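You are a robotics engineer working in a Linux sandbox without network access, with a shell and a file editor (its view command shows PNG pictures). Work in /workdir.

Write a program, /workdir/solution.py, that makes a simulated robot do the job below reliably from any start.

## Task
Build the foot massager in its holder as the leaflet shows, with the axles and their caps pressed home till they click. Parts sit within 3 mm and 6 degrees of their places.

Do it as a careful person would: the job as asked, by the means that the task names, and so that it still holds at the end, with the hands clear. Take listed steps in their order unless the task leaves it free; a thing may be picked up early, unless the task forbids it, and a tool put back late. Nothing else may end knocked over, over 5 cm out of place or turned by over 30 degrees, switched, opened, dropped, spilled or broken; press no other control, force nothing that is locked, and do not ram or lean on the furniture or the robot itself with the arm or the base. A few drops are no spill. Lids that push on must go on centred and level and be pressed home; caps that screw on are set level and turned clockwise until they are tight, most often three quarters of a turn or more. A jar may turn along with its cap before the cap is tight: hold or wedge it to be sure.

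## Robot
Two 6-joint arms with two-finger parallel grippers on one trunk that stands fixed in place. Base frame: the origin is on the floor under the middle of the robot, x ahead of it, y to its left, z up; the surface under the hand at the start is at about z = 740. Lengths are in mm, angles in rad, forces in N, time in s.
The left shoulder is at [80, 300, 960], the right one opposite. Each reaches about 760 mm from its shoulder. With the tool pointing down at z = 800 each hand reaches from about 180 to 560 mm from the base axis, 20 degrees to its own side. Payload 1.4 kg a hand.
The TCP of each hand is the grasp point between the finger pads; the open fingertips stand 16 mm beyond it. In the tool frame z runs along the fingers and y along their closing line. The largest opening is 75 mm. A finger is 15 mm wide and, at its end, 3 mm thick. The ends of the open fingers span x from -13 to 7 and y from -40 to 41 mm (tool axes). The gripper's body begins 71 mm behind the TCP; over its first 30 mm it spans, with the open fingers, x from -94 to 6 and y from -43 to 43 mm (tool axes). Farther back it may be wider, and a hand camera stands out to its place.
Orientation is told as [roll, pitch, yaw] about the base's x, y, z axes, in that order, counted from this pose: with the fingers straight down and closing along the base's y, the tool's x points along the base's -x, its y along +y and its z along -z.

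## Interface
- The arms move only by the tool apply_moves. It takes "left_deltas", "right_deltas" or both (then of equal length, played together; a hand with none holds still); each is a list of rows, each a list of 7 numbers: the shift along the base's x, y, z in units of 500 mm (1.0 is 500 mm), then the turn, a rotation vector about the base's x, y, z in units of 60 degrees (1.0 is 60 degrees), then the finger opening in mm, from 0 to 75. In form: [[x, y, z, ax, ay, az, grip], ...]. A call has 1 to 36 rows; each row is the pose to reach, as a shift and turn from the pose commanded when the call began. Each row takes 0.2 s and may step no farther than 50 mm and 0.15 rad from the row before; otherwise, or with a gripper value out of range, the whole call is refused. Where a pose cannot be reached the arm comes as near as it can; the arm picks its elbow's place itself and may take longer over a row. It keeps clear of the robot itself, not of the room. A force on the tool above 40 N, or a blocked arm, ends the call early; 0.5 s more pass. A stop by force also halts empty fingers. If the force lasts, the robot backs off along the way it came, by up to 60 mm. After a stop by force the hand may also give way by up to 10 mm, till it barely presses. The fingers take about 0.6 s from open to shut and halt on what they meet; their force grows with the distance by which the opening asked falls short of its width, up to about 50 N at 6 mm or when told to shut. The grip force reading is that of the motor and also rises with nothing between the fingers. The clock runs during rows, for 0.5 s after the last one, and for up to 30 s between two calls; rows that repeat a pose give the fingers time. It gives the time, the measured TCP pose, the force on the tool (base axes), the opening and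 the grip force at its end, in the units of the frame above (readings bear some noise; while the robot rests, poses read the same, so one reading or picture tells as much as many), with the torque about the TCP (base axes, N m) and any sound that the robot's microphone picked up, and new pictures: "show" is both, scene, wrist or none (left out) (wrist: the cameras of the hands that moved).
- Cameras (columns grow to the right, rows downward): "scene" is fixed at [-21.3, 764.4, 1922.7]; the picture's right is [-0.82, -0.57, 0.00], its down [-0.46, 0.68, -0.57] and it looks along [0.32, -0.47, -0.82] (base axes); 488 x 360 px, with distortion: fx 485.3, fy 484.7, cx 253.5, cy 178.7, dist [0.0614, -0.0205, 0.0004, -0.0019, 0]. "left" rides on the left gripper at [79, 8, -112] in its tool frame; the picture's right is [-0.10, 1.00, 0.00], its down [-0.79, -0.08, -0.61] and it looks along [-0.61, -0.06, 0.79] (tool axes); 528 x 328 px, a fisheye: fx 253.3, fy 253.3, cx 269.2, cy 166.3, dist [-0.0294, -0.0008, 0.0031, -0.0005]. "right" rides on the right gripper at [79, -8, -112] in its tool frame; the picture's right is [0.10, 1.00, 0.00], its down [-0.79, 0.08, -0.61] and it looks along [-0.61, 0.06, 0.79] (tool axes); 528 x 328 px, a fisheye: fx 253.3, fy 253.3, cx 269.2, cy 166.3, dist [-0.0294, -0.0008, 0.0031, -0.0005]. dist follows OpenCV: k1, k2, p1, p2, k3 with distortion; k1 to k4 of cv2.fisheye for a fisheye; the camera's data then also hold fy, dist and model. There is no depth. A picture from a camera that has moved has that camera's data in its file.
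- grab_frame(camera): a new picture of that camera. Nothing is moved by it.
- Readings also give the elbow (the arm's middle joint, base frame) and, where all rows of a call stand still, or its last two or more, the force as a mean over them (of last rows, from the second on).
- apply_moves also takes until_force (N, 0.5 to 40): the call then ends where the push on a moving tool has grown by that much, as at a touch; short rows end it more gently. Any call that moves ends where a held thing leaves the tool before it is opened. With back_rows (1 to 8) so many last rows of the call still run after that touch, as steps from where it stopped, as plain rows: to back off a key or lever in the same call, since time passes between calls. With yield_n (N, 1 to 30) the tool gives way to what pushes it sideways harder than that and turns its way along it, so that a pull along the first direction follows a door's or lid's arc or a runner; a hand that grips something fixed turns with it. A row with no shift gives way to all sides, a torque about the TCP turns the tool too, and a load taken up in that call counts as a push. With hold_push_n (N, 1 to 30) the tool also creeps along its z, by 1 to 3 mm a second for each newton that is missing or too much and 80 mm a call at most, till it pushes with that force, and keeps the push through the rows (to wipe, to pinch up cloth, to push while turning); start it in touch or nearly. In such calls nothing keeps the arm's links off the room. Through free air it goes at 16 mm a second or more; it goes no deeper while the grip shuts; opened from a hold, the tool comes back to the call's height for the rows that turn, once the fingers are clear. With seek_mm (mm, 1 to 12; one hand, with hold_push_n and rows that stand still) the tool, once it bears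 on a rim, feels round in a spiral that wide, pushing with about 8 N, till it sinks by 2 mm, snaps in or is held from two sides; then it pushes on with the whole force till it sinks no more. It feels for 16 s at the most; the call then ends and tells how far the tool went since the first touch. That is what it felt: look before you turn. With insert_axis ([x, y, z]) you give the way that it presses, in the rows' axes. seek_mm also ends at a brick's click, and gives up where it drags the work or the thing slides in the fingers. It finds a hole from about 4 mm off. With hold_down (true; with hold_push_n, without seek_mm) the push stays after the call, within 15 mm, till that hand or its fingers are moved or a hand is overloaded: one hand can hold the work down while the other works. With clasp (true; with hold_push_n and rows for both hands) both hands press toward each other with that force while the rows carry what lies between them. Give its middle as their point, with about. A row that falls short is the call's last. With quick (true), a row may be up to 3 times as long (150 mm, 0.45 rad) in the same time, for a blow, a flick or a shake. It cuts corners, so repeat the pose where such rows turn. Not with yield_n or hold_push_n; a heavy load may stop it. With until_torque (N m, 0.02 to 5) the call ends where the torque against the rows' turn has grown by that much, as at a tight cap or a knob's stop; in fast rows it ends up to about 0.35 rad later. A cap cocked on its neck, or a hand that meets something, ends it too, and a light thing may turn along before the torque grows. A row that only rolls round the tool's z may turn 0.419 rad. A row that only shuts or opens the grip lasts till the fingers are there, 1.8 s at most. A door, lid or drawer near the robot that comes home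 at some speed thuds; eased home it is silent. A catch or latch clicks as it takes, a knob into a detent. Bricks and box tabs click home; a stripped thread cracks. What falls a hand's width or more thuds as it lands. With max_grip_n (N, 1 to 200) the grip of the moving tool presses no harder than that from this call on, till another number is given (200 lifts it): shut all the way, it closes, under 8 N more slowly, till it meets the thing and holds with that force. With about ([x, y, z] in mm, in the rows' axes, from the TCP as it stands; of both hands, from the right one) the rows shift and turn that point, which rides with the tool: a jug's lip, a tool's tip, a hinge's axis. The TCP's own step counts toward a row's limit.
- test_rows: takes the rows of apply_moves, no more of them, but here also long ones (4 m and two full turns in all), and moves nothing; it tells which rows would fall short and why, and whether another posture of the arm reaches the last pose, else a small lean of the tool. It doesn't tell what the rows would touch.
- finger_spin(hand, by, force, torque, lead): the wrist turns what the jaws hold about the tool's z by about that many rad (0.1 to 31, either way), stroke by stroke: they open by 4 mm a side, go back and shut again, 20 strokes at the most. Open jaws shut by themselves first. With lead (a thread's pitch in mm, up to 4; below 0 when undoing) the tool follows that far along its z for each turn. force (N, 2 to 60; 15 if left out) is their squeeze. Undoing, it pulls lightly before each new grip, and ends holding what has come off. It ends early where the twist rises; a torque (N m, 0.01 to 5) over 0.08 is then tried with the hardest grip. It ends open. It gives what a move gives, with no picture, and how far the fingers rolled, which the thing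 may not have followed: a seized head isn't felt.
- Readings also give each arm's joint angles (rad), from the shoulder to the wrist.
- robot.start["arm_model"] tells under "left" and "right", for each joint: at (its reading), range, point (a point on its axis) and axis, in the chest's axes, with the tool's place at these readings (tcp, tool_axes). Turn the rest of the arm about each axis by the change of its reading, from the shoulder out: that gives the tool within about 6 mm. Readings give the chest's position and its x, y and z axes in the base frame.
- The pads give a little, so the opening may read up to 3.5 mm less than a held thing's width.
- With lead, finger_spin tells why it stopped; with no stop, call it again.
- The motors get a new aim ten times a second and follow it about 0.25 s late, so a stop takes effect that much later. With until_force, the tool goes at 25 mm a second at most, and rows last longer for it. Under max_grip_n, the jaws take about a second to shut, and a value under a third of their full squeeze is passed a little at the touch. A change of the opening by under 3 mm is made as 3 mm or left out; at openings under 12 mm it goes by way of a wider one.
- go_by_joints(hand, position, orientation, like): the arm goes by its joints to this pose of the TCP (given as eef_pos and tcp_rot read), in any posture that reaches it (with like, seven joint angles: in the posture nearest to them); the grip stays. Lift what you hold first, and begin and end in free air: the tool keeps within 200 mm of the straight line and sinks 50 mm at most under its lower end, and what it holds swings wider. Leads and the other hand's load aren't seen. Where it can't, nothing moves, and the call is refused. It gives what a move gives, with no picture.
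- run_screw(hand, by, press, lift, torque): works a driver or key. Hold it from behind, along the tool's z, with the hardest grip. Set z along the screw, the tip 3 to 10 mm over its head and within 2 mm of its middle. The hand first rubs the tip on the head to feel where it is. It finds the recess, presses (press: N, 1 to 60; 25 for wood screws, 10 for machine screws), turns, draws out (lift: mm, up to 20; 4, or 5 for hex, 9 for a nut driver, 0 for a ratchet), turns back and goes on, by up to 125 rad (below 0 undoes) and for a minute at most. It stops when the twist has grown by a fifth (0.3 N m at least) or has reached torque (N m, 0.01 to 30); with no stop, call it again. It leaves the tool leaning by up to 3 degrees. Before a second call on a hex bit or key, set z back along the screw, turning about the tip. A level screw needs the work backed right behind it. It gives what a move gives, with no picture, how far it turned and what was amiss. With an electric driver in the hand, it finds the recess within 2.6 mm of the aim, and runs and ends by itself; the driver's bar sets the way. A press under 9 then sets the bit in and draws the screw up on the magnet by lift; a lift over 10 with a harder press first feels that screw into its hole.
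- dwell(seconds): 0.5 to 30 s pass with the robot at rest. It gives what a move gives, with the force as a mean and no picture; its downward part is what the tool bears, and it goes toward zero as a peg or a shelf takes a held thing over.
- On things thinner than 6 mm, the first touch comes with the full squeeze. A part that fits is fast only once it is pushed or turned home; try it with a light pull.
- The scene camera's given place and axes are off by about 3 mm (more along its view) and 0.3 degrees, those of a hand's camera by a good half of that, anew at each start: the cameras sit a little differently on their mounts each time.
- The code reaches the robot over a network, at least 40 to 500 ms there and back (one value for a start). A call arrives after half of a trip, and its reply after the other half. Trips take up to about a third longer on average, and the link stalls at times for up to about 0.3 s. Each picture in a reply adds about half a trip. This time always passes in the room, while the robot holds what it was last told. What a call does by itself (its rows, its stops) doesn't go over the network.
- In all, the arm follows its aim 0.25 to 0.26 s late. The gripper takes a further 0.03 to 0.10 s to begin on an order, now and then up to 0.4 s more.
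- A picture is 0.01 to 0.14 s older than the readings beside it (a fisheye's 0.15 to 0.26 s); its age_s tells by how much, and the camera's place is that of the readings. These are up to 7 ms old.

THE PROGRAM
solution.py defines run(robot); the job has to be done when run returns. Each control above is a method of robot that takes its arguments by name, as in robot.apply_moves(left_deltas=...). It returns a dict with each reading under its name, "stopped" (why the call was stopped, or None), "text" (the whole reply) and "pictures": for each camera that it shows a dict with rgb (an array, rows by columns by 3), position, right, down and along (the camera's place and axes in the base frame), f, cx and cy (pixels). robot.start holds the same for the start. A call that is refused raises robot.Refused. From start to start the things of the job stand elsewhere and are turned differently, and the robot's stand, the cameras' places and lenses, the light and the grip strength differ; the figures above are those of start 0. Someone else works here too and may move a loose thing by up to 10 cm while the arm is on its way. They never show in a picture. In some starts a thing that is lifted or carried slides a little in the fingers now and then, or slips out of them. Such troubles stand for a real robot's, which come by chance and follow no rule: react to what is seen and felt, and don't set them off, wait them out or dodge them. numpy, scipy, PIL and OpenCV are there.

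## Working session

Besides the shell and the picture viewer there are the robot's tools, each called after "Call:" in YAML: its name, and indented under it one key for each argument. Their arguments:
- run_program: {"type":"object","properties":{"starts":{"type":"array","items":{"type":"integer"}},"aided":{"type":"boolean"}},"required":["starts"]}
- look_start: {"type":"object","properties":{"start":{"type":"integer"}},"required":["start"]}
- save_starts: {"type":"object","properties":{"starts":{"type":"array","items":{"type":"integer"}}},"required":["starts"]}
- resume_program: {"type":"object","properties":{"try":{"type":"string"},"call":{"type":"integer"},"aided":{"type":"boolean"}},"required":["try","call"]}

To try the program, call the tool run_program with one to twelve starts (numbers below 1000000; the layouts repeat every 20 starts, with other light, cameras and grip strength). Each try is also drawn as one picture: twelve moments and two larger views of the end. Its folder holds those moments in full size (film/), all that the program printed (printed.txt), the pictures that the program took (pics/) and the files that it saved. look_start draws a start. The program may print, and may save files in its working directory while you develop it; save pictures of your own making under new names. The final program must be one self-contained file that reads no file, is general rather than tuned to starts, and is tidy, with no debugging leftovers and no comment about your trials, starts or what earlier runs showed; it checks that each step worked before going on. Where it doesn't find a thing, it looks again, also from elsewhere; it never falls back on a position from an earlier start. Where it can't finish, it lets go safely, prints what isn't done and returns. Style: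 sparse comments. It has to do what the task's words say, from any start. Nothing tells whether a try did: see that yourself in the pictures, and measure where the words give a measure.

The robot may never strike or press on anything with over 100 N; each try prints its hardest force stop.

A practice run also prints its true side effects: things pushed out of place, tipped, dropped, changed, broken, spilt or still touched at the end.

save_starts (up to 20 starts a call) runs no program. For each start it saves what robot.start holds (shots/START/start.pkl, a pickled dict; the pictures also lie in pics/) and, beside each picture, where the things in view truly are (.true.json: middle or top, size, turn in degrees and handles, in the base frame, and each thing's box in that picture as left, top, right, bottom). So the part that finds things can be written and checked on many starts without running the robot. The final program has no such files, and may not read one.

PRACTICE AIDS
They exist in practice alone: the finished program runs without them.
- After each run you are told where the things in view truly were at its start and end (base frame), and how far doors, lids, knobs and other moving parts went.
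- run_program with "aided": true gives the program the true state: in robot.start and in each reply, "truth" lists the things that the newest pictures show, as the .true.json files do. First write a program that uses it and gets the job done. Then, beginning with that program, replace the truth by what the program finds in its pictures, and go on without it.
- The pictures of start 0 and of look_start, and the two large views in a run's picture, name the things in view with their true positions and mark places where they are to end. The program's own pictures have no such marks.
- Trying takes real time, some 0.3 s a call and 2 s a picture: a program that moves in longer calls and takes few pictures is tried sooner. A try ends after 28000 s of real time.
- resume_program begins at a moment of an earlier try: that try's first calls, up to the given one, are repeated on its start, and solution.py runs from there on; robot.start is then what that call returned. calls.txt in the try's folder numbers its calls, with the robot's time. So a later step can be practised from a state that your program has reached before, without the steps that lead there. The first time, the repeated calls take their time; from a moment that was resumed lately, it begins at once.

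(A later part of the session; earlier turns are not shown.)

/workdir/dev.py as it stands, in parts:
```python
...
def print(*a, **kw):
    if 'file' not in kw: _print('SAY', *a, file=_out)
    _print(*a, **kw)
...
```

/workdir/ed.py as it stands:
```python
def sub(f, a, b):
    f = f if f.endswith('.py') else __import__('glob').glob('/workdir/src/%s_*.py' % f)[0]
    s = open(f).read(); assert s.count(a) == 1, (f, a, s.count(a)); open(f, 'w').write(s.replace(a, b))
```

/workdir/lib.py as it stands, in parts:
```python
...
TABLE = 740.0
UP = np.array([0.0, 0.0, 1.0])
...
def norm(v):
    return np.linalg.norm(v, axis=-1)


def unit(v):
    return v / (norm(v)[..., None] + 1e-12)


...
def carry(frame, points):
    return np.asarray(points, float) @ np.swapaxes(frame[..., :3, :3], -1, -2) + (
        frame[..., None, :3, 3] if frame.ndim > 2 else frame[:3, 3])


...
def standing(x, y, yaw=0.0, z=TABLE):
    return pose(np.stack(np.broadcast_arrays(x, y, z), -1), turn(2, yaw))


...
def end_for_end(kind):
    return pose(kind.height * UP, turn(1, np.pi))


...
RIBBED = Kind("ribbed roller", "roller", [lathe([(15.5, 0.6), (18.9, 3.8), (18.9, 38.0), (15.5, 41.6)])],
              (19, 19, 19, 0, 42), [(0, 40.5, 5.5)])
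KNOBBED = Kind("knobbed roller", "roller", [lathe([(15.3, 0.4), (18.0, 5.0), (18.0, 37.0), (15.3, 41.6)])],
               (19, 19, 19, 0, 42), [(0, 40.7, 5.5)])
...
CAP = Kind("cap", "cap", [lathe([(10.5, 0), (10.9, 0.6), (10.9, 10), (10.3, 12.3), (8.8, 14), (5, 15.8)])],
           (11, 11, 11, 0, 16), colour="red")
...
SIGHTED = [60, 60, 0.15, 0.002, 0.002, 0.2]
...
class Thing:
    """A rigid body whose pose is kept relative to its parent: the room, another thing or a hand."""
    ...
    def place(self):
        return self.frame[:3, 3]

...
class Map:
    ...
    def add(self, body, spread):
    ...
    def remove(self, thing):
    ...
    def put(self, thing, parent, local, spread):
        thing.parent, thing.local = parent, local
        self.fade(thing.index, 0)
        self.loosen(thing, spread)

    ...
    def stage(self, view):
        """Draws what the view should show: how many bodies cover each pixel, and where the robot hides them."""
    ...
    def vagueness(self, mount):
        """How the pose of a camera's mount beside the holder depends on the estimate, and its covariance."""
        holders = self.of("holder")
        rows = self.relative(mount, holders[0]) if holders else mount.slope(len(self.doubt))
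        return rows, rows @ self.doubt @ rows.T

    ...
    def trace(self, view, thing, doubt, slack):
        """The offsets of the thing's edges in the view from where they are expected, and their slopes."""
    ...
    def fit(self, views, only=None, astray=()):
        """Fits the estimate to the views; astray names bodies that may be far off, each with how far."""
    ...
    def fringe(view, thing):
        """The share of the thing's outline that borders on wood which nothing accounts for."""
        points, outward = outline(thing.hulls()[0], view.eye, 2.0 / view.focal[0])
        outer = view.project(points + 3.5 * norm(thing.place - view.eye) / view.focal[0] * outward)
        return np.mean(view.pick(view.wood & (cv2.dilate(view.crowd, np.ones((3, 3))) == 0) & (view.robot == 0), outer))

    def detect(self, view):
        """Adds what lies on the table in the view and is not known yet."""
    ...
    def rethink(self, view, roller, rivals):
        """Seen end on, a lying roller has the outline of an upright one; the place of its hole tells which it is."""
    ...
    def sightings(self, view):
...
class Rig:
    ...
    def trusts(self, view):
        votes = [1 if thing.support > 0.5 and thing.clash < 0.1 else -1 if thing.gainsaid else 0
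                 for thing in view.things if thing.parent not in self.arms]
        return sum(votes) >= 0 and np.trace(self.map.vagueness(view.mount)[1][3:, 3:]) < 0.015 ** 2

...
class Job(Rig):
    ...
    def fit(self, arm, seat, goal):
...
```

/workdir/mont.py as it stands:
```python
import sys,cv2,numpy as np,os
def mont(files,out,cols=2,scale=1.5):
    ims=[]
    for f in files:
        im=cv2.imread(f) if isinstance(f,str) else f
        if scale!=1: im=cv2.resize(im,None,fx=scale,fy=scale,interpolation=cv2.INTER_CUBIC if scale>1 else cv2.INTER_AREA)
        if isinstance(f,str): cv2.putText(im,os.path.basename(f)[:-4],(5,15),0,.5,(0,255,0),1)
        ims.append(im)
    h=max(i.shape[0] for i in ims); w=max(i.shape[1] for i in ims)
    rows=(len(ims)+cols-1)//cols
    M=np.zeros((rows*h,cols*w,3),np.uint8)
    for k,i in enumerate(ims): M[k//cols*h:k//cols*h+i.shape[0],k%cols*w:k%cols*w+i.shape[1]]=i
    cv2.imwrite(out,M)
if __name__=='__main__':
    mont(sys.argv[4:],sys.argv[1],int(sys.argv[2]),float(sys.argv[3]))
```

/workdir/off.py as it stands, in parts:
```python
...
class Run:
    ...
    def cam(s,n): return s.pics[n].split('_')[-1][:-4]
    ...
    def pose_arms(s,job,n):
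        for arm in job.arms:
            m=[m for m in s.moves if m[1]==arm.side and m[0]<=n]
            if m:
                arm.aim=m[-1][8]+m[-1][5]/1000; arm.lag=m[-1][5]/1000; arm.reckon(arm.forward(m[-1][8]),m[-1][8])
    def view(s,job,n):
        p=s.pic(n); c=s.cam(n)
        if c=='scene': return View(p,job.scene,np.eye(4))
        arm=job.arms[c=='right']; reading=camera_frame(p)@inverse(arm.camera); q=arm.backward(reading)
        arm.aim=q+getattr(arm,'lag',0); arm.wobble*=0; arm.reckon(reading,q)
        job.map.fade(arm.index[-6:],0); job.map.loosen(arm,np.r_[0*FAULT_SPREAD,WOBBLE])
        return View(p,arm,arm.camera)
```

```bash
cd /workdir && python3 - <<'E'
from ed import sub
sub('70','''                       like=np.insert(arm.q, 2, 0).tolist())
        arm.adrift = False
''','''                       like=np.insert(arm.q, 2, 0).tolist())
            arm.adrift = False
''')
E
grep -n "TOPPLED\|UPRIGHT\|def lying" -A3 src/[1-4]*.py | head -40
cat > t31.py <<'E'
from off import *
R=Run(49,15)
print(R.states)
for n,st,kind,at in ((215,215,RIBBED,(170,201)),(120,120,CAP,(158,-220)),(238,238,KNOBBED,(696,584))):
    job=R.job(st); M=job.map
    for t in list(M.things):
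        if t.fallen and norm(t.place[:2]-at)<40: M.remove(t)
    M.lost=[kind]
    R.pose_arms(job,n); v=R.view(job,n); M.fit([v]); 
    p=np.r_[at,TABLE+12]
    print(n,'steep %.2f'%unit(v.eye-p)[2],'dist',norm(v.eye-p).round(),'trust',job.trusts(v),np.sqrt(np.trace(M.vagueness(v.mount)[1][3:,3:])).round(4))
    M.stage(v); S=sorted([s for s in M.sightings(v) if norm(s[2][:2,3]-at)<50],key=lambda s:-s[0])
    for w,k,f in S[:8]+[s for s in S[8:] if s[2][2,2]>0.9]:
        t=M.add(Thing(k,f),SIGHTED); M.fit([v],[t]); print('   %.2f'%w,k.name,f[:3,2].round(2),t.place.round(),'sup %.2f'%t.support,'fringe %.2f'%M.fringe(v,t)); M.remove(t)
    t=M.add(Thing(kind,standing(*at)),SIGHTED); M.fit([v],[t]); print('   true upright sup %.2f'%t.support,t.place.round()); M.remove(t)
E
python3 t31.py
```

```text
src/20_shapes.py:18:def lying(kind, span, step):
src/20_shapes.py-19-    """Poses of a round part on its side with its middle over the origin, at headings step degrees apart."""
src/20_shapes.py-20-    yaws = np.radians(np.arange(0, span, step))
src/20_shapes.py-21-    return standing(0, 0, yaws, 0) @ pose([-kind.height / 2, 0, kind.block[1]], turn(1, np.pi / 2))
--
src/20_shapes.py:44:UPRIGHT = [(HOLDER, standing(0, 0, np.radians([86, 90, 94]), 0)), (STAND, ANY_WAY), (END, ANY_WAY),
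src/20_shapes.py-45-           (RIBBED, ANY_WAY[:1]), (CAP, ANY_WAY[:1])]
src/20_shapes.py:46:TOPPLED = [(RIBBED, lying(RIBBED, 180, 10)), (AXLE, lying(AXLE, 180, 1.5)),
src/20_shapes.py-47-           (CAP, [end_for_end(CAP), *lying(CAP, 360, 15)])]
src/20_shapes.py-48-FITTINGS = (HOLDER, STAND)
src/20_shapes.py-49-SHADES = {"roller": (KNOBBED, RIBBED), "board": (RAIL, END)}
[24, 61, 120, 144, 215, 238]
215 steep 0.86 dist 190.0 trust True 0.003
   0.80 ribbed roller [-0.5   0.87  0.  ] [178. 183. 759.] sup 0.68 fringe 0.11
   0.79 ribbed roller [-0.34  0.94  0.  ] [178. 183. 759.] sup 0.70 fringe 0.09
   0.77 ribbed roller [-0.64  0.77  0.  ] [184. 188. 759.] sup 0.62 fringe 0.09
   0.76 ribbed roller [-0.17  0.98  0.  ] [178. 183. 759.] sup 0.70 fringe 0.08
   0.74 ribbed roller [-0.77  0.64  0.  ] [184. 188. 759.] sup 0.59 fringe 0.08
   0.73 ribbed roller [0. 0. 1.] [170. 201. 740.] sup 0.93 fringe 0.00
   0.65 ribbed roller [-0.87  0.5   0.  ] [184. 188. 759.] sup 0.59 fringe 0.08
   0.63 ribbed roller [0. 1. 0.] [174. 182. 759.] sup 0.58 fringe 0.19
   true upright sup 0.93 [170. 201. 740.]
120 steep 0.67 dist 162.0 trust True 0.0038
   0.90 cap [-0.5   0.87  0.  ] [ 163. -230.  751.] sup 0.74 fringe 0.00
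   0.82 cap [-0.26  0.97  0.  ] [ 163. -230.  751.] sup 0.79 fringe 0.00
   0.80 cap [-0.71  0.71  0.  ] [ 165. -228.  751.] sup 0.72 fringe 0.00
   0.80 cap [ 0.5  -0.87  0.  ] [ 158. -219.  751.] sup 0.82 fringe 0.00
   0.78 cap [ 0.  0. -1.] [ 160. -223.  756.] sup 0.84 fringe 0.00
   0.78 cap [ 0.71 -0.71  0.  ] [ 157. -220.  751.] sup 0.69 fringe 0.00
   0.76 cap [0. 0. 1.] [ 157. -220.  740.] sup 0.95 fringe 0.00
   0.76 cap [ 0.26 -0.97  0.  ] [ 158. -219.  751.] sup 0.82 fringe 0.00
   true upright sup 0.95 [ 158. -220.  740.]
238 steep 0.48 dist 157.0 trust True 0.0077
   true upright sup 0.55 [697. 585. 740.]
```

```bash
cd /workdir && python3 - <<'E'
from ed import sub
sub('50','''            if lost and thing.kind.family == "roller":
                self.rethink(view, thing, [frame for _, kind, frame in sightings if kind is RIBBED])
''','''            if lost and thing.kind.family in ("roller", "cap"):
                self.rethink(view, thing, [frame for _, kind, frame in sightings if kind.family == thing.kind.family])
''')
sub('50','''    def rethink(self, view, roller, rivals):
        """Seen end on, a lying roller has the outline of an upright one; the place of its hole tells which it is."""
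        def trial(frame):
            self.put(roller, None, frame, SIGHTED)
            self.fit([view], [roller])
            return roller.support, roller.frame

        middle = RIBBED.height / 2 * UP
        rivals = [frame if (view.eye - frame[:3, 3]) @ frame[:3, 2] > 0 else frame @ end_for_end(RIBBED)
                  for frame in rivals if norm(carry(frame, middle) - carry(roller.frame, middle)) < 15]
        trial(max(map(trial, [roller.frame, *rivals[:5]]), key=lambda result: result[0])[1])
''','''    def rethink(self, view, part, rivals):
        """A stubby part has much the same outline any way up; the closest fit, with its hole, tells how it lies."""
        def trial(frame):
            self.put(part, None, frame, SIGHTED)
            self.fit([view], [part])
            return part.support, part.frame

        middle, ends = part.kind.height / 2 * UP, end_for_end(part.kind)
        rivals = [frame if part.kind is CAP or (view.eye - frame[:3, 3]) @ frame[:3, 2] > 0 else frame @ ends
                  for frame in rivals if norm(carry(frame, middle) - carry(part.frame, middle)) < 15]
        trial(max(map(trial, [part.frame, *rivals[:12]]), key=lambda result: result[0])[1])
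''')
E
grep -H -E "MAP #[0-9]+ .*\+(cap|rib|kno)\[[^]]*\]\[" runs/0[34]*/log.txt | grep -v "^runs/04[89]" | sed 's/runs.//; s/.log.txt://' | cut -c1-130; ls t2*.py t3*.py; cat t21.py 2>/dev/null | head -30
```

```text
031_start47  MAP #231  +kno[ 381. -173.][ 0.27  0.96 -0.  ]1.00 +cap[ 366. -195.]
031_start47  MAP #235  +kno[ 379. -172.][ 0.3   0.95 -0.  ]0.58 -cap[ 378. -181.]
040_start59  MAP #252  +kno[ 599. -563.][ 0.7   0.72 -0.  ]0.94
040_start59  MAP #256  +kno[ 612. -549.][-0.  0.  1.]0.75
041_start59  MAP #251  +kno[ 649. -630.][ 0.41  0.91 -0.  ]1.00
041_start59  MAP #254  +kno[ 650. -630.][0.38 0.93 0.  ]0.73
042_start59  MAP #251  +kno[ 648. -629.][ 0.44  0.9  -0.  ]1.00
042_start59  MAP #254  +kno[ 651. -629.][0.38 0.93 0.  ]0.58
044_start59  MAP #296  +kno[677. 373.][0.96 0.29 0.  ]0.83
044_start59  MAP #299  +kno[696. 381.][-0.  0.  1.]0.41
044_start59  MAP #391  +kno[465. 139.][ 0.52  0.86 -0.  ]0.55 -kno[477. 148.]
044_start59  MAP #398  +kno[467. 137.][ 0.52  0.85 -0.  ]0.58
045_start59  MAP #296  +kno[594. 362.][-0.95 -0.3  -0.  ]0.92
045_start59  MAP #305  +kno[597. 364.][-0.94 -0.35 -0.  ]0.91
t2.py
t20.py
t21.py
t22.py
t23.py
t24.py
t24s.py
t25.py
t26.py
t27.py
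t28.py
t29.py
t3.py
t30.py
t31.py
from off import *
import sys
from mont import mont
def wristframe(arm,q):
    f,p,a=arm.chain(q); x=-arm.sign*a[4]; y=a[3]
    return pose(p[4],np.c_[x,y,np.cross(x,y)])
BOX=eval(sys.argv[1])
ims=[]
for spec in sys.argv[2:]:
    run,st,n,side=spec.split(','); R=Run(run,st); n=int(n)
    job=R.job(n); R.pose_arms(job,n); v=R.view(job,n); job.map.stage(v); arm=job.arms[side=='r']
    k=4; im=cv2.resize(np.clip((R.pic(n)['rgb'][...,::-1]/255.)**0.6*255,0,255).astype(np.uint8),None,fx=k,fy=k,interpolation=cv2.INTER_CUBIC)
    P=lambda p: np.rint((v.project(p)+.5)*k-.5).astype(int)
    q=arm.q+arm.faults[:6]; q[1:5]+=arm.faults[17:21]*arm.weight(arm.q)[1:5]
    W=shifted(wristframe(arm,q),arm.faults[12:15])
    c,r=arm.balls(arm.q,int(arm.width))
    for ci,ri in zip(c,r):
        if ri>17: cv2.circle(im,tuple(P(ci).tolist()),int(ri/((ci-v.eye)@v.frame[:3,2])*v.focal[0]*k),(0,200,255),1,cv2.LINE_AA)
    C=grid(*BOX)
    for i in range(8):
        for j in range(i):
            if (C[i]!=C[j]).sum()==1: cv2.line(im,tuple(P(carry(W,C[i])).tolist()),tuple(P(carry(W,C[j])).tolist()),(0,255,0),1,cv2.LINE_AA)
    m=P(W[:3,3]); im=cv2.copyMakeBorder(im,300,300,300,300,0)[m[1]+20:m[1]+580,m[0]+20:m[0]+580]
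    ims.append(im)
mont(ims,'v/m.png',3,1)
```

```bash
cd /workdir && ls && ls src && cat build.py && cat t31.py && wc -l src/*
```

```text
an1.py
an10.py
an11.py
an12.py
an13.py
an14.py
an15.py
an16.py
an2.py
an3.py
an4.py
an5.py
an6.py
an6b.py
an7.py
an8.py
an9.py
build.py
cam.py
crop.py
dbg.py
dev.py
diag.py
diag2.py
dry.py
dry2.py
e1.py
e2.py
e3.py
e4.py
e5.py
ed.py
exp1.py
exp10.py
exp11.py
exp12.py
exp13.py
exp14.py
exp15.py
exp16.py
exp17.py
exp18.py
exp2.py
exp3.py
exp4.py
exp5.py
exp6.py
exp7.py
exp8.py
exp9.py
final_037.py
final_046.py
fit0.py
hand0.py
kin.py
lg.py
lib.py
maps.py
mont.py
mv.py
off.py
par.py
pics
probe_base.py
rect.py
runs
shots
snaps.py
solution.py
src
src_025
src_026
src_027
src_028
src_030
src_031
src_037
src_044
src_046
start0
t1.py
t10.py
t11.py
t12.py
t13.py
t14.py
t15.py
t16.py
t17.py
t18.py
t19.py
t2.py
t20.py
t21.py
t22.py
t23.py
t24.py
t24s.py
t25.py
t26.py
t27.py
t28.py
t29.py
t3.py
t30.py
t31.py
t4.py
t5.py
t6.py
t7.py
t8.py
t9.py
tr.py
u.py
v
10_geometry.py
20_shapes.py
30_camera.py
40_kinematics.py
50_map.py
60_arm.py
70_rig.py
80_plan.py
90_job.py
import glob,sys,base64,zlib
def source(upto='99'):
    return '\n\n\n'.join(open(f).read().strip('\n') for f in sorted(glob.glob('/workdir/src/*.py')) if f.split('/')[-1][:2]<=upto)+'\n'
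if __name__=='__main__':
    s=source()
    for extra in sys.argv[1:]:
        if extra.endswith('.pkl'): s+='\n\nimport base64,zlib,io\nSTATE=io.BytesIO(zlib.decompress(base64.b64decode(%r)))\n'%base64.b64encode(zlib.compress(open(extra,'rb').read()))
        else: s+='\n\n'+open(extra).read()
    open('/workdir/solution.py','w').write(s)
    compile(s,'solution.py','exec')
    open('/workdir/lib.py','w').write(source())
    print(len(s.split('\n')),'lines')
from off import *
R=Run(49,15)
print(R.states)
for n,st,kind,at in ((215,215,RIBBED,(170,201)),(120,120,CAP,(158,-220)),(238,238,KNOBBED,(696,584))):
    job=R.job(st); M=job.map
    for t in list(M.things):
        if t.fallen and norm(t.place[:2]-at)<40: M.remove(t)
    M.lost=[kind]
    R.pose_arms(job,n); v=R.view(job,n); M.fit([v]); 
    p=np.r_[at,TABLE+12]
    print(n,'steep %.2f'%unit(v.eye-p)[2],'dist',norm(v.eye-p).round(),'trust',job.trusts(v),np.sqrt(np.trace(M.vagueness(v.mount)[1][3:,3:])).round(4))
    M.stage(v); S=sorted([s for s in M.sightings(v) if norm(s[2][:2,3]-at)<50],key=lambda s:-s[0])
    for w,k,f in S[:8]+[s for s in S[8:] if s[2][2,2]>0.9]:
        t=M.add(Thing(k,f),SIGHTED); M.fit([v],[t]); print('   %.2f'%w,k.name,f[:3,2].round(2),t.place.round(),'sup %.2f'%t.support,'fringe %.2f'%M.fringe(v,t)); M.remove(t)
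    t=M.add(Thing(kind,standing(*at)),SIGHTED); M.fit([v],[t]); print('   true upright sup %.2f'%t.support,t.place.round()); M.remove(t)
   114 src/10_geometry.py
   105 src/20_shapes.py
   136 src/30_camera.py
    91 src/40_kinematics.py
   464 src/50_map.py
   142 src/60_arm.py
   267 src/70_rig.py
   286 src/80_plan.py
   627 src/90_job.py
  2232 total
```

```bash
cd /workdir && diff -r src_046 src
```

```text
diff -r src_046/50_map.py src/50_map.py
373,374c373,374
<             if lost and thing.kind.family == "roller":
<                 self.rethink(view, thing, [frame for _, kind, frame in sightings if kind is RIBBED])
---
>             if lost and thing.kind.family in ("roller", "cap"):
>                 self.rethink(view, thing, [frame for _, kind, frame in sightings if kind.family == thing.kind.family])
381,382c381,382
<     def rethink(self, view, roller, rivals):
<         """Seen end on, a lying roller has the outline of an upright one; the place of its hole tells which it is."""
---
>     def rethink(self, view, part, rivals):
>         """A stubby part has much the same outline any way up; the closest fit, with its hole, tells how it lies."""
384,386c384,386
<             self.put(roller, None, frame, SIGHTED)
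<             self.fit([view], [roller])
<             return roller.support, roller.frame
---
>             self.put(part, None, frame, SIGHTED)
>             self.fit([view], [part])
>             return part.support, part.frame
388,391c388,391
<         middle = RIBBED.height / 2 * UP
<         rivals = [frame if (view.eye - frame[:3, 3]) @ frame[:3, 2] > 0 else frame @ end_for_end(RIBBED)
<                   for frame in rivals if norm(carry(frame, middle) - carry(roller.frame, middle)) < 15]
<         trial(max(map(trial, [roller.frame, *rivals[:5]]), key=lambda result: result[0])[1])
---
>         middle, ends = part.kind.height / 2 * UP, end_for_end(part.kind)
>         rivals = [frame if part.kind is CAP or (view.eye - frame[:3, 3]) @ frame[:3, 2] > 0 else frame @ ends
>                   for frame in rivals if norm(carry(frame, middle) - carry(part.frame, middle)) < 15]
>         trial(max(map(trial, [part.frame, *rivals[:12]]), key=lambda result: result[0])[1])
diff -r src_046/70_rig.py src/70_rig.py
87c87
<         arm.adrift = False
---
>             arm.adrift = False
175,184c175,193
<         options = [[]]
<         for _ in range(150):
<             top = self.draw.uniform(830, 1130)
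<             vias = [eased(start, top), eased(goal, top)]
<             waist = self.draw.normal((start[0] + goal[0]) / 2, 0.3)
<             perch = self.perch(arm, np.degrees(waist), np.degrees(goal[5] / 2))
<             options += [vias, [vias[0]], [vias[1]], [(vias[0] + vias[1]) / 2], [vias[0], perch, vias[1]]]
<         options = [np.array([start, *(via.clip(JOINT_LOW + 0.08, JOINT_HIGH - 0.08) for via in vias), goal])
<                    for vias in options]
<         spans = [norm(np.diff(corners, axis=0) * [450, 450, 350, 220, 180, 130]) for corners in options]
---
>         def swung(q, top):
>             step = self.draw.normal(-3 * SHOULDER * (q[1] > 0.2), [1, 1, 1.5, 1.5, 1.5, 1.5])
>             return q + step * (top - 780) / 2000
> 
>         def ways(loosened):
>             """A choice of ways, as corners and the distances to them, the shortest first."""
>             options = [[]]
>             for top in self.draw.uniform(830, 1130, 150):
>                 vias = [loosened(start, top), loosened(goal, top)]
>                 waist = self.draw.normal((start[0] + goal[0]) / 2, 0.3)
>                 perch = self.perch(arm, np.degrees(waist), np.degrees(goal[5] / 2))
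>                 options += [vias, [vias[0]], [vias[1]], [(vias[0] + vias[1]) / 2], [vias[0], perch, vias[1]]]
>             options = [np.array([start, *(via.clip(JOINT_LOW + 0.08, JOINT_HIGH - 0.08) for via in vias), goal])
>                        for vias in options]
>             spans = [norm(np.diff(corners, axis=0) * [450, 450, 350, 220, 180, 130]) for corners in options]
>             order = np.argsort([span.sum() + 40 * len(span) for span in spans])
>             for k in order[np.linspace(0, len(order) - 1, 90).astype(int)]:
>                 yield options[k], np.r_[0, np.cumsum(spans[k] + 1e-6)]
> 
186,188c195
<         order = np.argsort([span.sum() + 40 * len(span) for span in spans])
<         for k in order[np.unique(np.r_[0, np.linspace(0, len(order) - 1, 90)].astype(int))]:
<             way = np.r_[0, np.cumsum(spans[k] + 1e-6)]
---
>         for corners, way in itertools.chain(ways(eased), ways(swung), ways(swung)):
190c197
<             postures = np.stack([np.interp(marks, way, joint) for joint in options[k].T], 1)
---
>             postures = np.stack([np.interp(marks, way, joint) for joint in corners.T], 1)
diff -r src_046/80_plan.py src/80_plan.py
8a9,10
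> # At the edge of its reach the hand takes a board leaning sideways by this much, but only to set it down nearer.
> SKEW = 0.14
39a42
>         found += [(pinch(0, 31, tilt), 6) for tilt in (62, 65)]
42a46,48
>     if kind.family == "board":
>         found += [(pose(25 * SKEW * UP, turn(0, side * SKEW)) @ pinch(along, 2, tilt), 5)
>                   for tilt, along, side in grid(tilts, (-60, -23, 23, 60), (1, -1))]
58a65,69
> def square(kind, holds):
>     """Whether the fingers close squarely across the upright part."""
>     return np.abs(holds[..., 2, 1]) < (SKEW / 2 if kind.family == "board" else 0.5)
> 
> 
63a75,81
> def raised(frames, height):
>     """Tool poses higher by this much; from under the edge of the robot's shelf they back out along the fingers."""
>     under = np.clip((195 - frames[..., :1, 3]) / 15, 0, 1) * (frames[..., 2:3, 3] < 800)
>     back = frames[..., :3, 2] * [1, 1, 0] / np.minimum(frames[..., 2:3, 2], -0.7)
>     return shifted(frames, height * (UP + under * back))
> 
> 
68c86
<     return shifted(frames, {"roller": 55, "board": 45, "cap": 36}[kind.family] * UP)
---
>     return raised(frames, {"roller": 55, "board": 45, "cap": 36}[kind.family])
116c134
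<         cost = np.where((tips > TABLE - 2) & (np.abs(frames[..., 2, 1]) < 0.15), 0, np.inf)
---
>         cost = np.where((tips > TABLE - 2) & (np.abs(frames[..., 2, 1]) < 1.5 * SKEW), 0, np.inf)
118c136
<         for way in (frames, approach(kind, frames), shifted(frames, (30 if kind is CAP else 50) * UP)):
---
>         for way in (frames, approach(kind, frames), raised(frames, 50 if kind is AXLE else 26)):
131c149
<         cost = np.where(np.abs(frames[..., 2, 1]) < 0.5, 0, np.inf)
---
>         cost = np.where(square(kind, frames), 0, np.inf)
143c161,162
<         return np.where(by_its_end, self.at_seat(self.rig.other(arm), seat, LEVEL_HOLDS)[0].min() + DETOUR, np.inf)
---
>         cost = self.at_seat(self.rig.other(arm), seat, LEVEL_HOLDS)[0].min() + DETOUR
>         return np.where(by_its_end & square(seat.kind, holds), cost, np.inf)
181c200,201
<             yield spot, there, min((there[arm] + onward[arm]).min() for arm in onward) + DETOUR
---
>             rolling = 2 * (lean(spot) > 45)
>             yield spot, there, min((there[arm] + onward[arm]).min() for arm in onward) + DETOUR + rolling
diff -r src_046/90_job.py src/90_job.py
125c125,126
<         self.map.loosen(part, np.r_[0.7, 2, 0.7, np.array([0.03, 0.02, 0.03]) * (kind is not CAP)])
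---
>         twist = np.array([0.03, 0.02, 0.03]) + abs(goal[2, 1]) * np.array([0.5, 0, 0.5])
>         self.map.loosen(part, np.r_[0.7, 2, 0.7, twist * (kind is not CAP)])
196c197
<         lifted = shifted(arm.frame, height * UP)
---
>         lifted = raised(arm.frame, height)
```

```bash
cd /workdir && python3 build.py && sed -n 325,400p src/50_map.py && cat off.py && cat t30.py && ls runs | tail -30
```

```text
2241 lines
        from_above = not thing.parent and not thing.fallen and unit(view.eye - thing.place)[2] > 0.6
        if thing.kind.family in SHADES and from_above and bare < 0.15:
            points, outward = outline(thing.hulls()[0], view.eye, 2.0 / view.focal[0])
            top = thing.hulls()[0].mean(0)
            top[2] = 2 * top[2] - TABLE
            face = top + (points - top) * [0.55, 0.55, 0]
            inner, outer = view.project(face), view.project(points + 12 * outward)
            clear = (view.pick(view.blue | ~view.valid, inner, 1) == 0) & (view.pick(view.robot, inner) == 0)
            own = inner[clear & (view.pick(view.crowd, inner) == 1)]
            cloth = view.pick(view.light, outer)[view.pick(view.blue, outer) > 0]
            if len(own) > 5 and len(cloth) > 5:
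                red, green, blue = (np.percentile(view.pick(plane, own), 60) for plane in cv2.split(view.rgb))
                hue = (green - blue) / max(red - blue, 5)
                light = np.log(((red + green + blue) / 3 + 1) ** 2 / np.percentile(cloth, 70) / view.cloth)
                thing.shade += np.clip((hue - 0.52) / 0.1 + (light - 0.15) / 0.8, -1.5, 1.5)
                thing.kind = SHADES[thing.kind.family][int(thing.shade > 0)]

    @staticmethod
    def fringe(view, thing):
        """The share of the thing's outline that borders on wood which nothing accounts for."""
        points, outward = outline(thing.hulls()[0], view.eye, 2.0 / view.focal[0])
        outer = view.project(points + 3.5 * norm(thing.place - view.eye) / view.focal[0] * outward)
        return np.mean(view.pick(view.wood & (cv2.dilate(view.crowd, np.ones((3, 3))) == 0) & (view.robot == 0), outer))

    def detect(self, view):
        """Adds what lies on the table in the view and is not known yet."""
        self.stage(view)
        added, sightings = [], sorted(self.sightings(view), key=lambda sighting: -sighting[0])
        for _, kind, frame in sightings:
            if kind is STAND and np.cos(heading(frame) - self.stand_heading) < 0:
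                frame = frame @ standing(0, 0, np.pi, 0)
            thing = Thing(kind, frame)
            middle = kind.hulls[0].mean(0)
            core = carry(frame, middle + (kind.hulls[0][::3] - middle) * [[[0.2]], [[0.5]], [[0.8]]]).reshape(-1, 3)
            if (len(self.of(kind.family)) >= STOCK[kind.family] + SURPLUS * (kind not in FITTINGS)
                    or np.mean(view.pick(view.crowd | view.robot * (kind is not HOLDER), view.project(core)) > 0) > 0.5
                    or any(block_distance(carry(inverse(other.frame), core), other.kind.block).min() < 0
                           for other in self.things if other.parent not in self.arms)
                    or (self.bare(view, thing, 5) or 0) > 0.5):
                continue
            added.append(self.add(thing, SIGHTED))
            for slot in self.racked if kind is STAND else ():
                self.rack(thing, slot)
            self.stage(view)
        if added:
            self.fit([view], [thing for thing in self.things if thing in added or thing.parent in added])
        for thing in added:
            lost = [kind for kind in self.lost if kind.family == thing.kind.family]
            if lost and thing.kind.family in ("roller", "cap"):
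                self.rethink(view, thing, [frame for _, kind, frame in sightings if kind.family == thing.kind.family])
            if thing.support < 0.3 or self.fringe(view, thing) > 0.25:
                self.remove(thing)
            elif lost:
                thing.kind, thing.fallen = thing.kind if thing.kind in lost else lost[0], True
                self.lost.remove(thing.kind)

    def rethink(self, view, part, rivals):
        """A stubby part has much the same outline any way up; the closest fit, with its hole, tells how it lies."""
        def trial(frame):
            self.put(part, None, frame, SIGHTED)
            self.fit([view], [part])
            return part.support, part.frame

        middle, ends = part.kind.height / 2 * UP, end_for_end(part.kind)
        rivals = [frame if part.kind is CAP or (view.eye - frame[:3, 3]) @ frame[:3, 2] > 0 else frame @ ends
                  for frame in rivals if norm(carry(frame, middle) - carry(part.frame, middle)) < 15]
        trial(max(map(trial, [part.frame, *rivals[:12]]), key=lambda result: result[0])[1])

    def restock(self, view):
        """Looks for a lost axle in the stand, into which it may have fallen back."""
        for stand, slot in itertools.product(self.of("stand"), (-1, 0, 1)):
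            if AXLE in self.lost and slot not in self.slots(stand):
                axle = self.rack(stand, slot)
                self.fit([view], [axle])
                if axle.support > 0.45 and not axle.gainsaid:
                    self.lost.remove(AXLE)
# offline access to a run: pictures by call number, checkpoints
from dbg import *
import glob,re,os
KINDS = dict(RIBBED=RIBBED, KNOBBED=KNOBBED, END=END, RAIL=RAIL, CAP=CAP, AXLE=AXLE, HOLDER=HOLDER, STAND=STAND, LEAFLET=LEAFLET)
def restore(path, robot=None):
    root, table, n = pickle.load(open(path, 'rb'))
    objs = {k: object.__new__(getattr(L,c)) for k, (c, _) in table.items()}
    def dec(e): return KINDS[e[1]] if e[0] == 'kind' else robot if e[0] == 'robot' else objs[e[1]] if e[0] == 'obj' else [dec(v) for v in e[1]] if e[0] == 'list' else e[1]
    for k, (c, v) in table.items(): vars(objs[k]).update({a: dec(b) for a, b in v.items()})
    job=dec(root)
    if hasattr(job,'work'):
        job.holder=job.work.parent; job.failures=0; job.seats=[s for st in job.steps for s in st]
        for t in job.map.things:
            t.tries=0
            if t.parent is job.work: t.parent=job.holder
    return job
class Run:
    def __init__(s,run,start):
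        s.dir=f'/workdir/runs/{int(run):03d}_start{start}'
        grabs=[int(l.split()[0]) for l in open(s.dir+'/calls.txt') if 'grab_frame' in l]
        pics=sorted([f for f in glob.glob(s.dir+'/pics/*.png') if '/000_' not in f],key=lambda f:int(os.path.basename(f).split('_')[0]))
        s.pics=dict(zip(grabs[-len(pics):],pics)); s.states=sorted(int(f[-8:-4]) for f in glob.glob(s.dir+'/state*.pkl'))
        from an10 import parse
        s.moves=parse(s.dir+'/moves.txt')
    def cam(s,n): return s.pics[n].split('_')[-1][:-4]
    def pic(s,n):
        p=json.load(open(s.pics[n][:-3]+'json')); p['rgb']=cv2.imread(s.pics[n])[...,::-1].copy(); return p
    def job(s,n): return restore(s.dir+'/state%04d.pkl'%max(k for k in s.states if k<=n))
    def pose_arms(s,job,n):
        for arm in job.arms:
            m=[m for m in s.moves if m[1]==arm.side and m[0]<=n]
            if m:
                arm.aim=m[-1][8]+m[-1][5]/1000; arm.lag=m[-1][5]/1000; arm.reckon(arm.forward(m[-1][8]),m[-1][8])
    def view(s,job,n):
        p=s.pic(n); c=s.cam(n)
        if c=='scene': return View(p,job.scene,np.eye(4))
        arm=job.arms[c=='right']; reading=camera_frame(p)@inverse(arm.camera); q=arm.backward(reading)
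        arm.aim=q+getattr(arm,'lag',0); arm.wobble*=0; arm.reckon(reading,q)
        job.map.fade(arm.index[-6:],0); job.map.loosen(arm,np.r_[0*FAULT_SPREAD,WOBBLE])
        return View(p,arm,arm.camera)
from off import *
R=Run(48,15); job=R.job(30)
for n in (35,37):
    R.pose_arms(job,n); arm=job.arms[1]
    for tag,q in (('q',arm.q),('aim',arm.aim)):
        c,r=arm.balls(q,36)
        d=block_distance(carry(inverse(FIXTURES[0][0]),c),FIXTURES[0][1])-r; k=d[5:].argmin()+5
        d2=block_distance(carry(inverse(FIXTURES[3][0]),c),FIXTURES[3][1])-r; k2=d2[5:].argmin()+5
        print(n,tag,arm.truly(q)[:3,3],arm.forward(q)[:3,3],'shelf',d[k].round(1),k,c[k],r[k],'shoulder',d2[k2].round(1),k2)
print(job.perch(arm,0))
037_start48
037_start50
037_start51
037_start52
037_start53
037_start54
038_start57
038_start58
038_start59
038_start61
039_start52
039_start57
039_start59
040_start59
041_start59
042_start59
043_start59
044_start59
045_start59
046_start60
046_start66
046_start67
046_start69
046_start72
047_start2
047_start6
048_start15
048_start4
049_start14
049_start15
```

```bash
cd /workdir && cat > t32.py <<'EOF'
from off import *
import time
for run,start,n,kind,note in ((49,15,215,RIBBED,'upright at 170,201'),(49,15,120,CAP,'upright at 158,-220'),(49,15,238,KNOBBED,'upright 696,584'),(31,47,235,None,'lying'),(42,59,254,None,'lying'),(45,59,305,None,'lying')):
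    try:
        R=Run(run,start)
        job=R.job(n); M=job.map
        print('==',run,start,n,note,R.cam(n),'lost',[k.name for k in M.lost],'fallen',[(t.kind.name,t.place.round().tolist()) for t in M.things if t.fallen], 'held',[(t.kind.name) for t in M.things if t.parent in job.arms])
        for t in list(M.things):
            if (t.fallen and (kind is None or t.kind.family==kind.family) and not t.parent) or (kind is None and t.parent in job.arms):
                M.remove(t); M.lost.append(t.kind)
        if not M.lost: M.lost=[kind or RIBBED]
        R.pose_arms(job,n); v=R.view(job,n); M.fit([v])
        before=list(M.things); t0=time.process_time(); M.detect(v)
        print('   %.1fs'%(time.process_time()-t0),[(t.kind.name,t.place.round().tolist(),t.frame[:3,2].round(2).tolist(),round(t.support,2)) for t in M.things if t not in before])
    except Exception as e:
        import traceback; traceback.print_exc()
EOF
python3 t32.py
```

```text
== 49 15 215 upright at 170,201 left lost [] fallen [('knobbed roller', [378.0, -361.0, 740.0]), ('cap', [162.0, -228.0, 751.0]), ('ribbed roller', [262.0, -273.0, 740.0]), ('ribbed roller', [179.0, 184.0, 759.0])] held []
   2.7s [('knobbed roller', [179.0, 184.0, 759.0], [-0.46, 0.89, -0.0], np.float64(0.62))]
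== 49 15 120 upright at 158,-220 right lost [] fallen [('knobbed roller', [379.0, -361.0, 740.0]), ('cap', [163.0, -230.0, 751.0])] held []
   3.3s [('cap', [157.0, -220.0, 740.0], [0.0, 0.0, 1.0], np.float64(0.95))]
== 49 15 238 upright 696,584 left lost ['knobbed roller'] fallen [('knobbed roller', [379.0, -361.0, 740.0]), ('cap', [162.0, -228.0, 751.0]), ('ribbed roller', [262.0, -273.0, 740.0]), ('ribbed roller', [180.0, 185.0, 759.0])] held []
   0.1s []
== 31 47 235 lying right lost ['knobbed roller'] fallen [] held []
   2.0s [('knobbed roller', [380.0, -173.0, 759.0], [0.26, 0.96, -0.0], np.float64(0.82)), ('cap', [366.0, -195.0, 740.0], [-0.0, -0.0, 1.0], np.float64(1.0))]
== 42 59 254 lying right lost ['knobbed roller'] fallen [] held []
   1.6s [('knobbed roller', [651.0, -629.0, 759.0], [0.4, 0.92, 0.0], np.float64(0.71))]
== 45 59 305 lying left lost [] fallen [('knobbed roller', [594.0, 362.0, 759.0])] held []
   1.6s [('knobbed roller', [597.0, 364.0, 759.0], [-0.94, -0.35, -0.0], np.float64(0.91))]
```

```bash
cd /workdir && python3 t31.py; python3 - <<'EOF'
from off import *
R=Run(49,15); print(R.pics[215],R.pics[238])
EOF
```

```text
[24, 61, 120, 144, 215, 238]
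215 steep 0.86 dist 190.0 trust True 0.003
   0.80 ribbed roller [-0.5   0.87  0.  ] [178. 183. 759.] sup 0.68 fringe 0.11
   0.79 ribbed roller [-0.34  0.94  0.  ] [178. 183. 759.] sup 0.70 fringe 0.09
   0.77 ribbed roller [-0.64  0.77  0.  ] [184. 188. 759.] sup 0.62 fringe 0.09
   0.76 ribbed roller [-0.17  0.98  0.  ] [178. 183. 759.] sup 0.70 fringe 0.08
   0.74 ribbed roller [-0.77  0.64  0.  ] [184. 188. 759.] sup 0.59 fringe 0.08
   0.73 ribbed roller [0. 0. 1.] [170. 201. 740.] sup 0.93 fringe 0.00
   0.65 ribbed roller [-0.87  0.5   0.  ] [184. 188. 759.] sup 0.59 fringe 0.08
   0.63 ribbed roller [0. 1. 0.] [174. 182. 759.] sup 0.58 fringe 0.19
   true upright sup 0.93 [170. 201. 740.]
120 steep 0.67 dist 162.0 trust True 0.0038
   0.90 cap [-0.5   0.87  0.  ] [ 163. -230.  751.] sup 0.74 fringe 0.00
   0.82 cap [-0.26  0.97  0.  ] [ 163. -230.  751.] sup 0.79 fringe 0.00
   0.80 cap [-0.71  0.71  0.  ] [ 165. -228.  751.] sup 0.72 fringe 0.00
   0.80 cap [ 0.5  -0.87  0.  ] [ 158. -219.  751.] sup 0.82 fringe 0.00
   0.78 cap [ 0.  0. -1.] [ 160. -223.  756.] sup 0.84 fringe 0.00
   0.78 cap [ 0.71 -0.71  0.  ] [ 157. -220.  751.] sup 0.69 fringe 0.00
   0.76 cap [0. 0. 1.] [ 157. -220.  740.] sup 0.95 fringe 0.00
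   0.76 cap [ 0.26 -0.97  0.  ] [ 158. -219.  751.] sup 0.82 fringe 0.00
   true upright sup 0.95 [ 158. -220.  740.]
238 steep 0.48 dist 157.0 trust True 0.0077
   true upright sup 0.55 [697. 585. 740.]
/workdir/runs/049_start15/pics/248_left.png /workdir/runs/049_start15/pics/272_left.png
```

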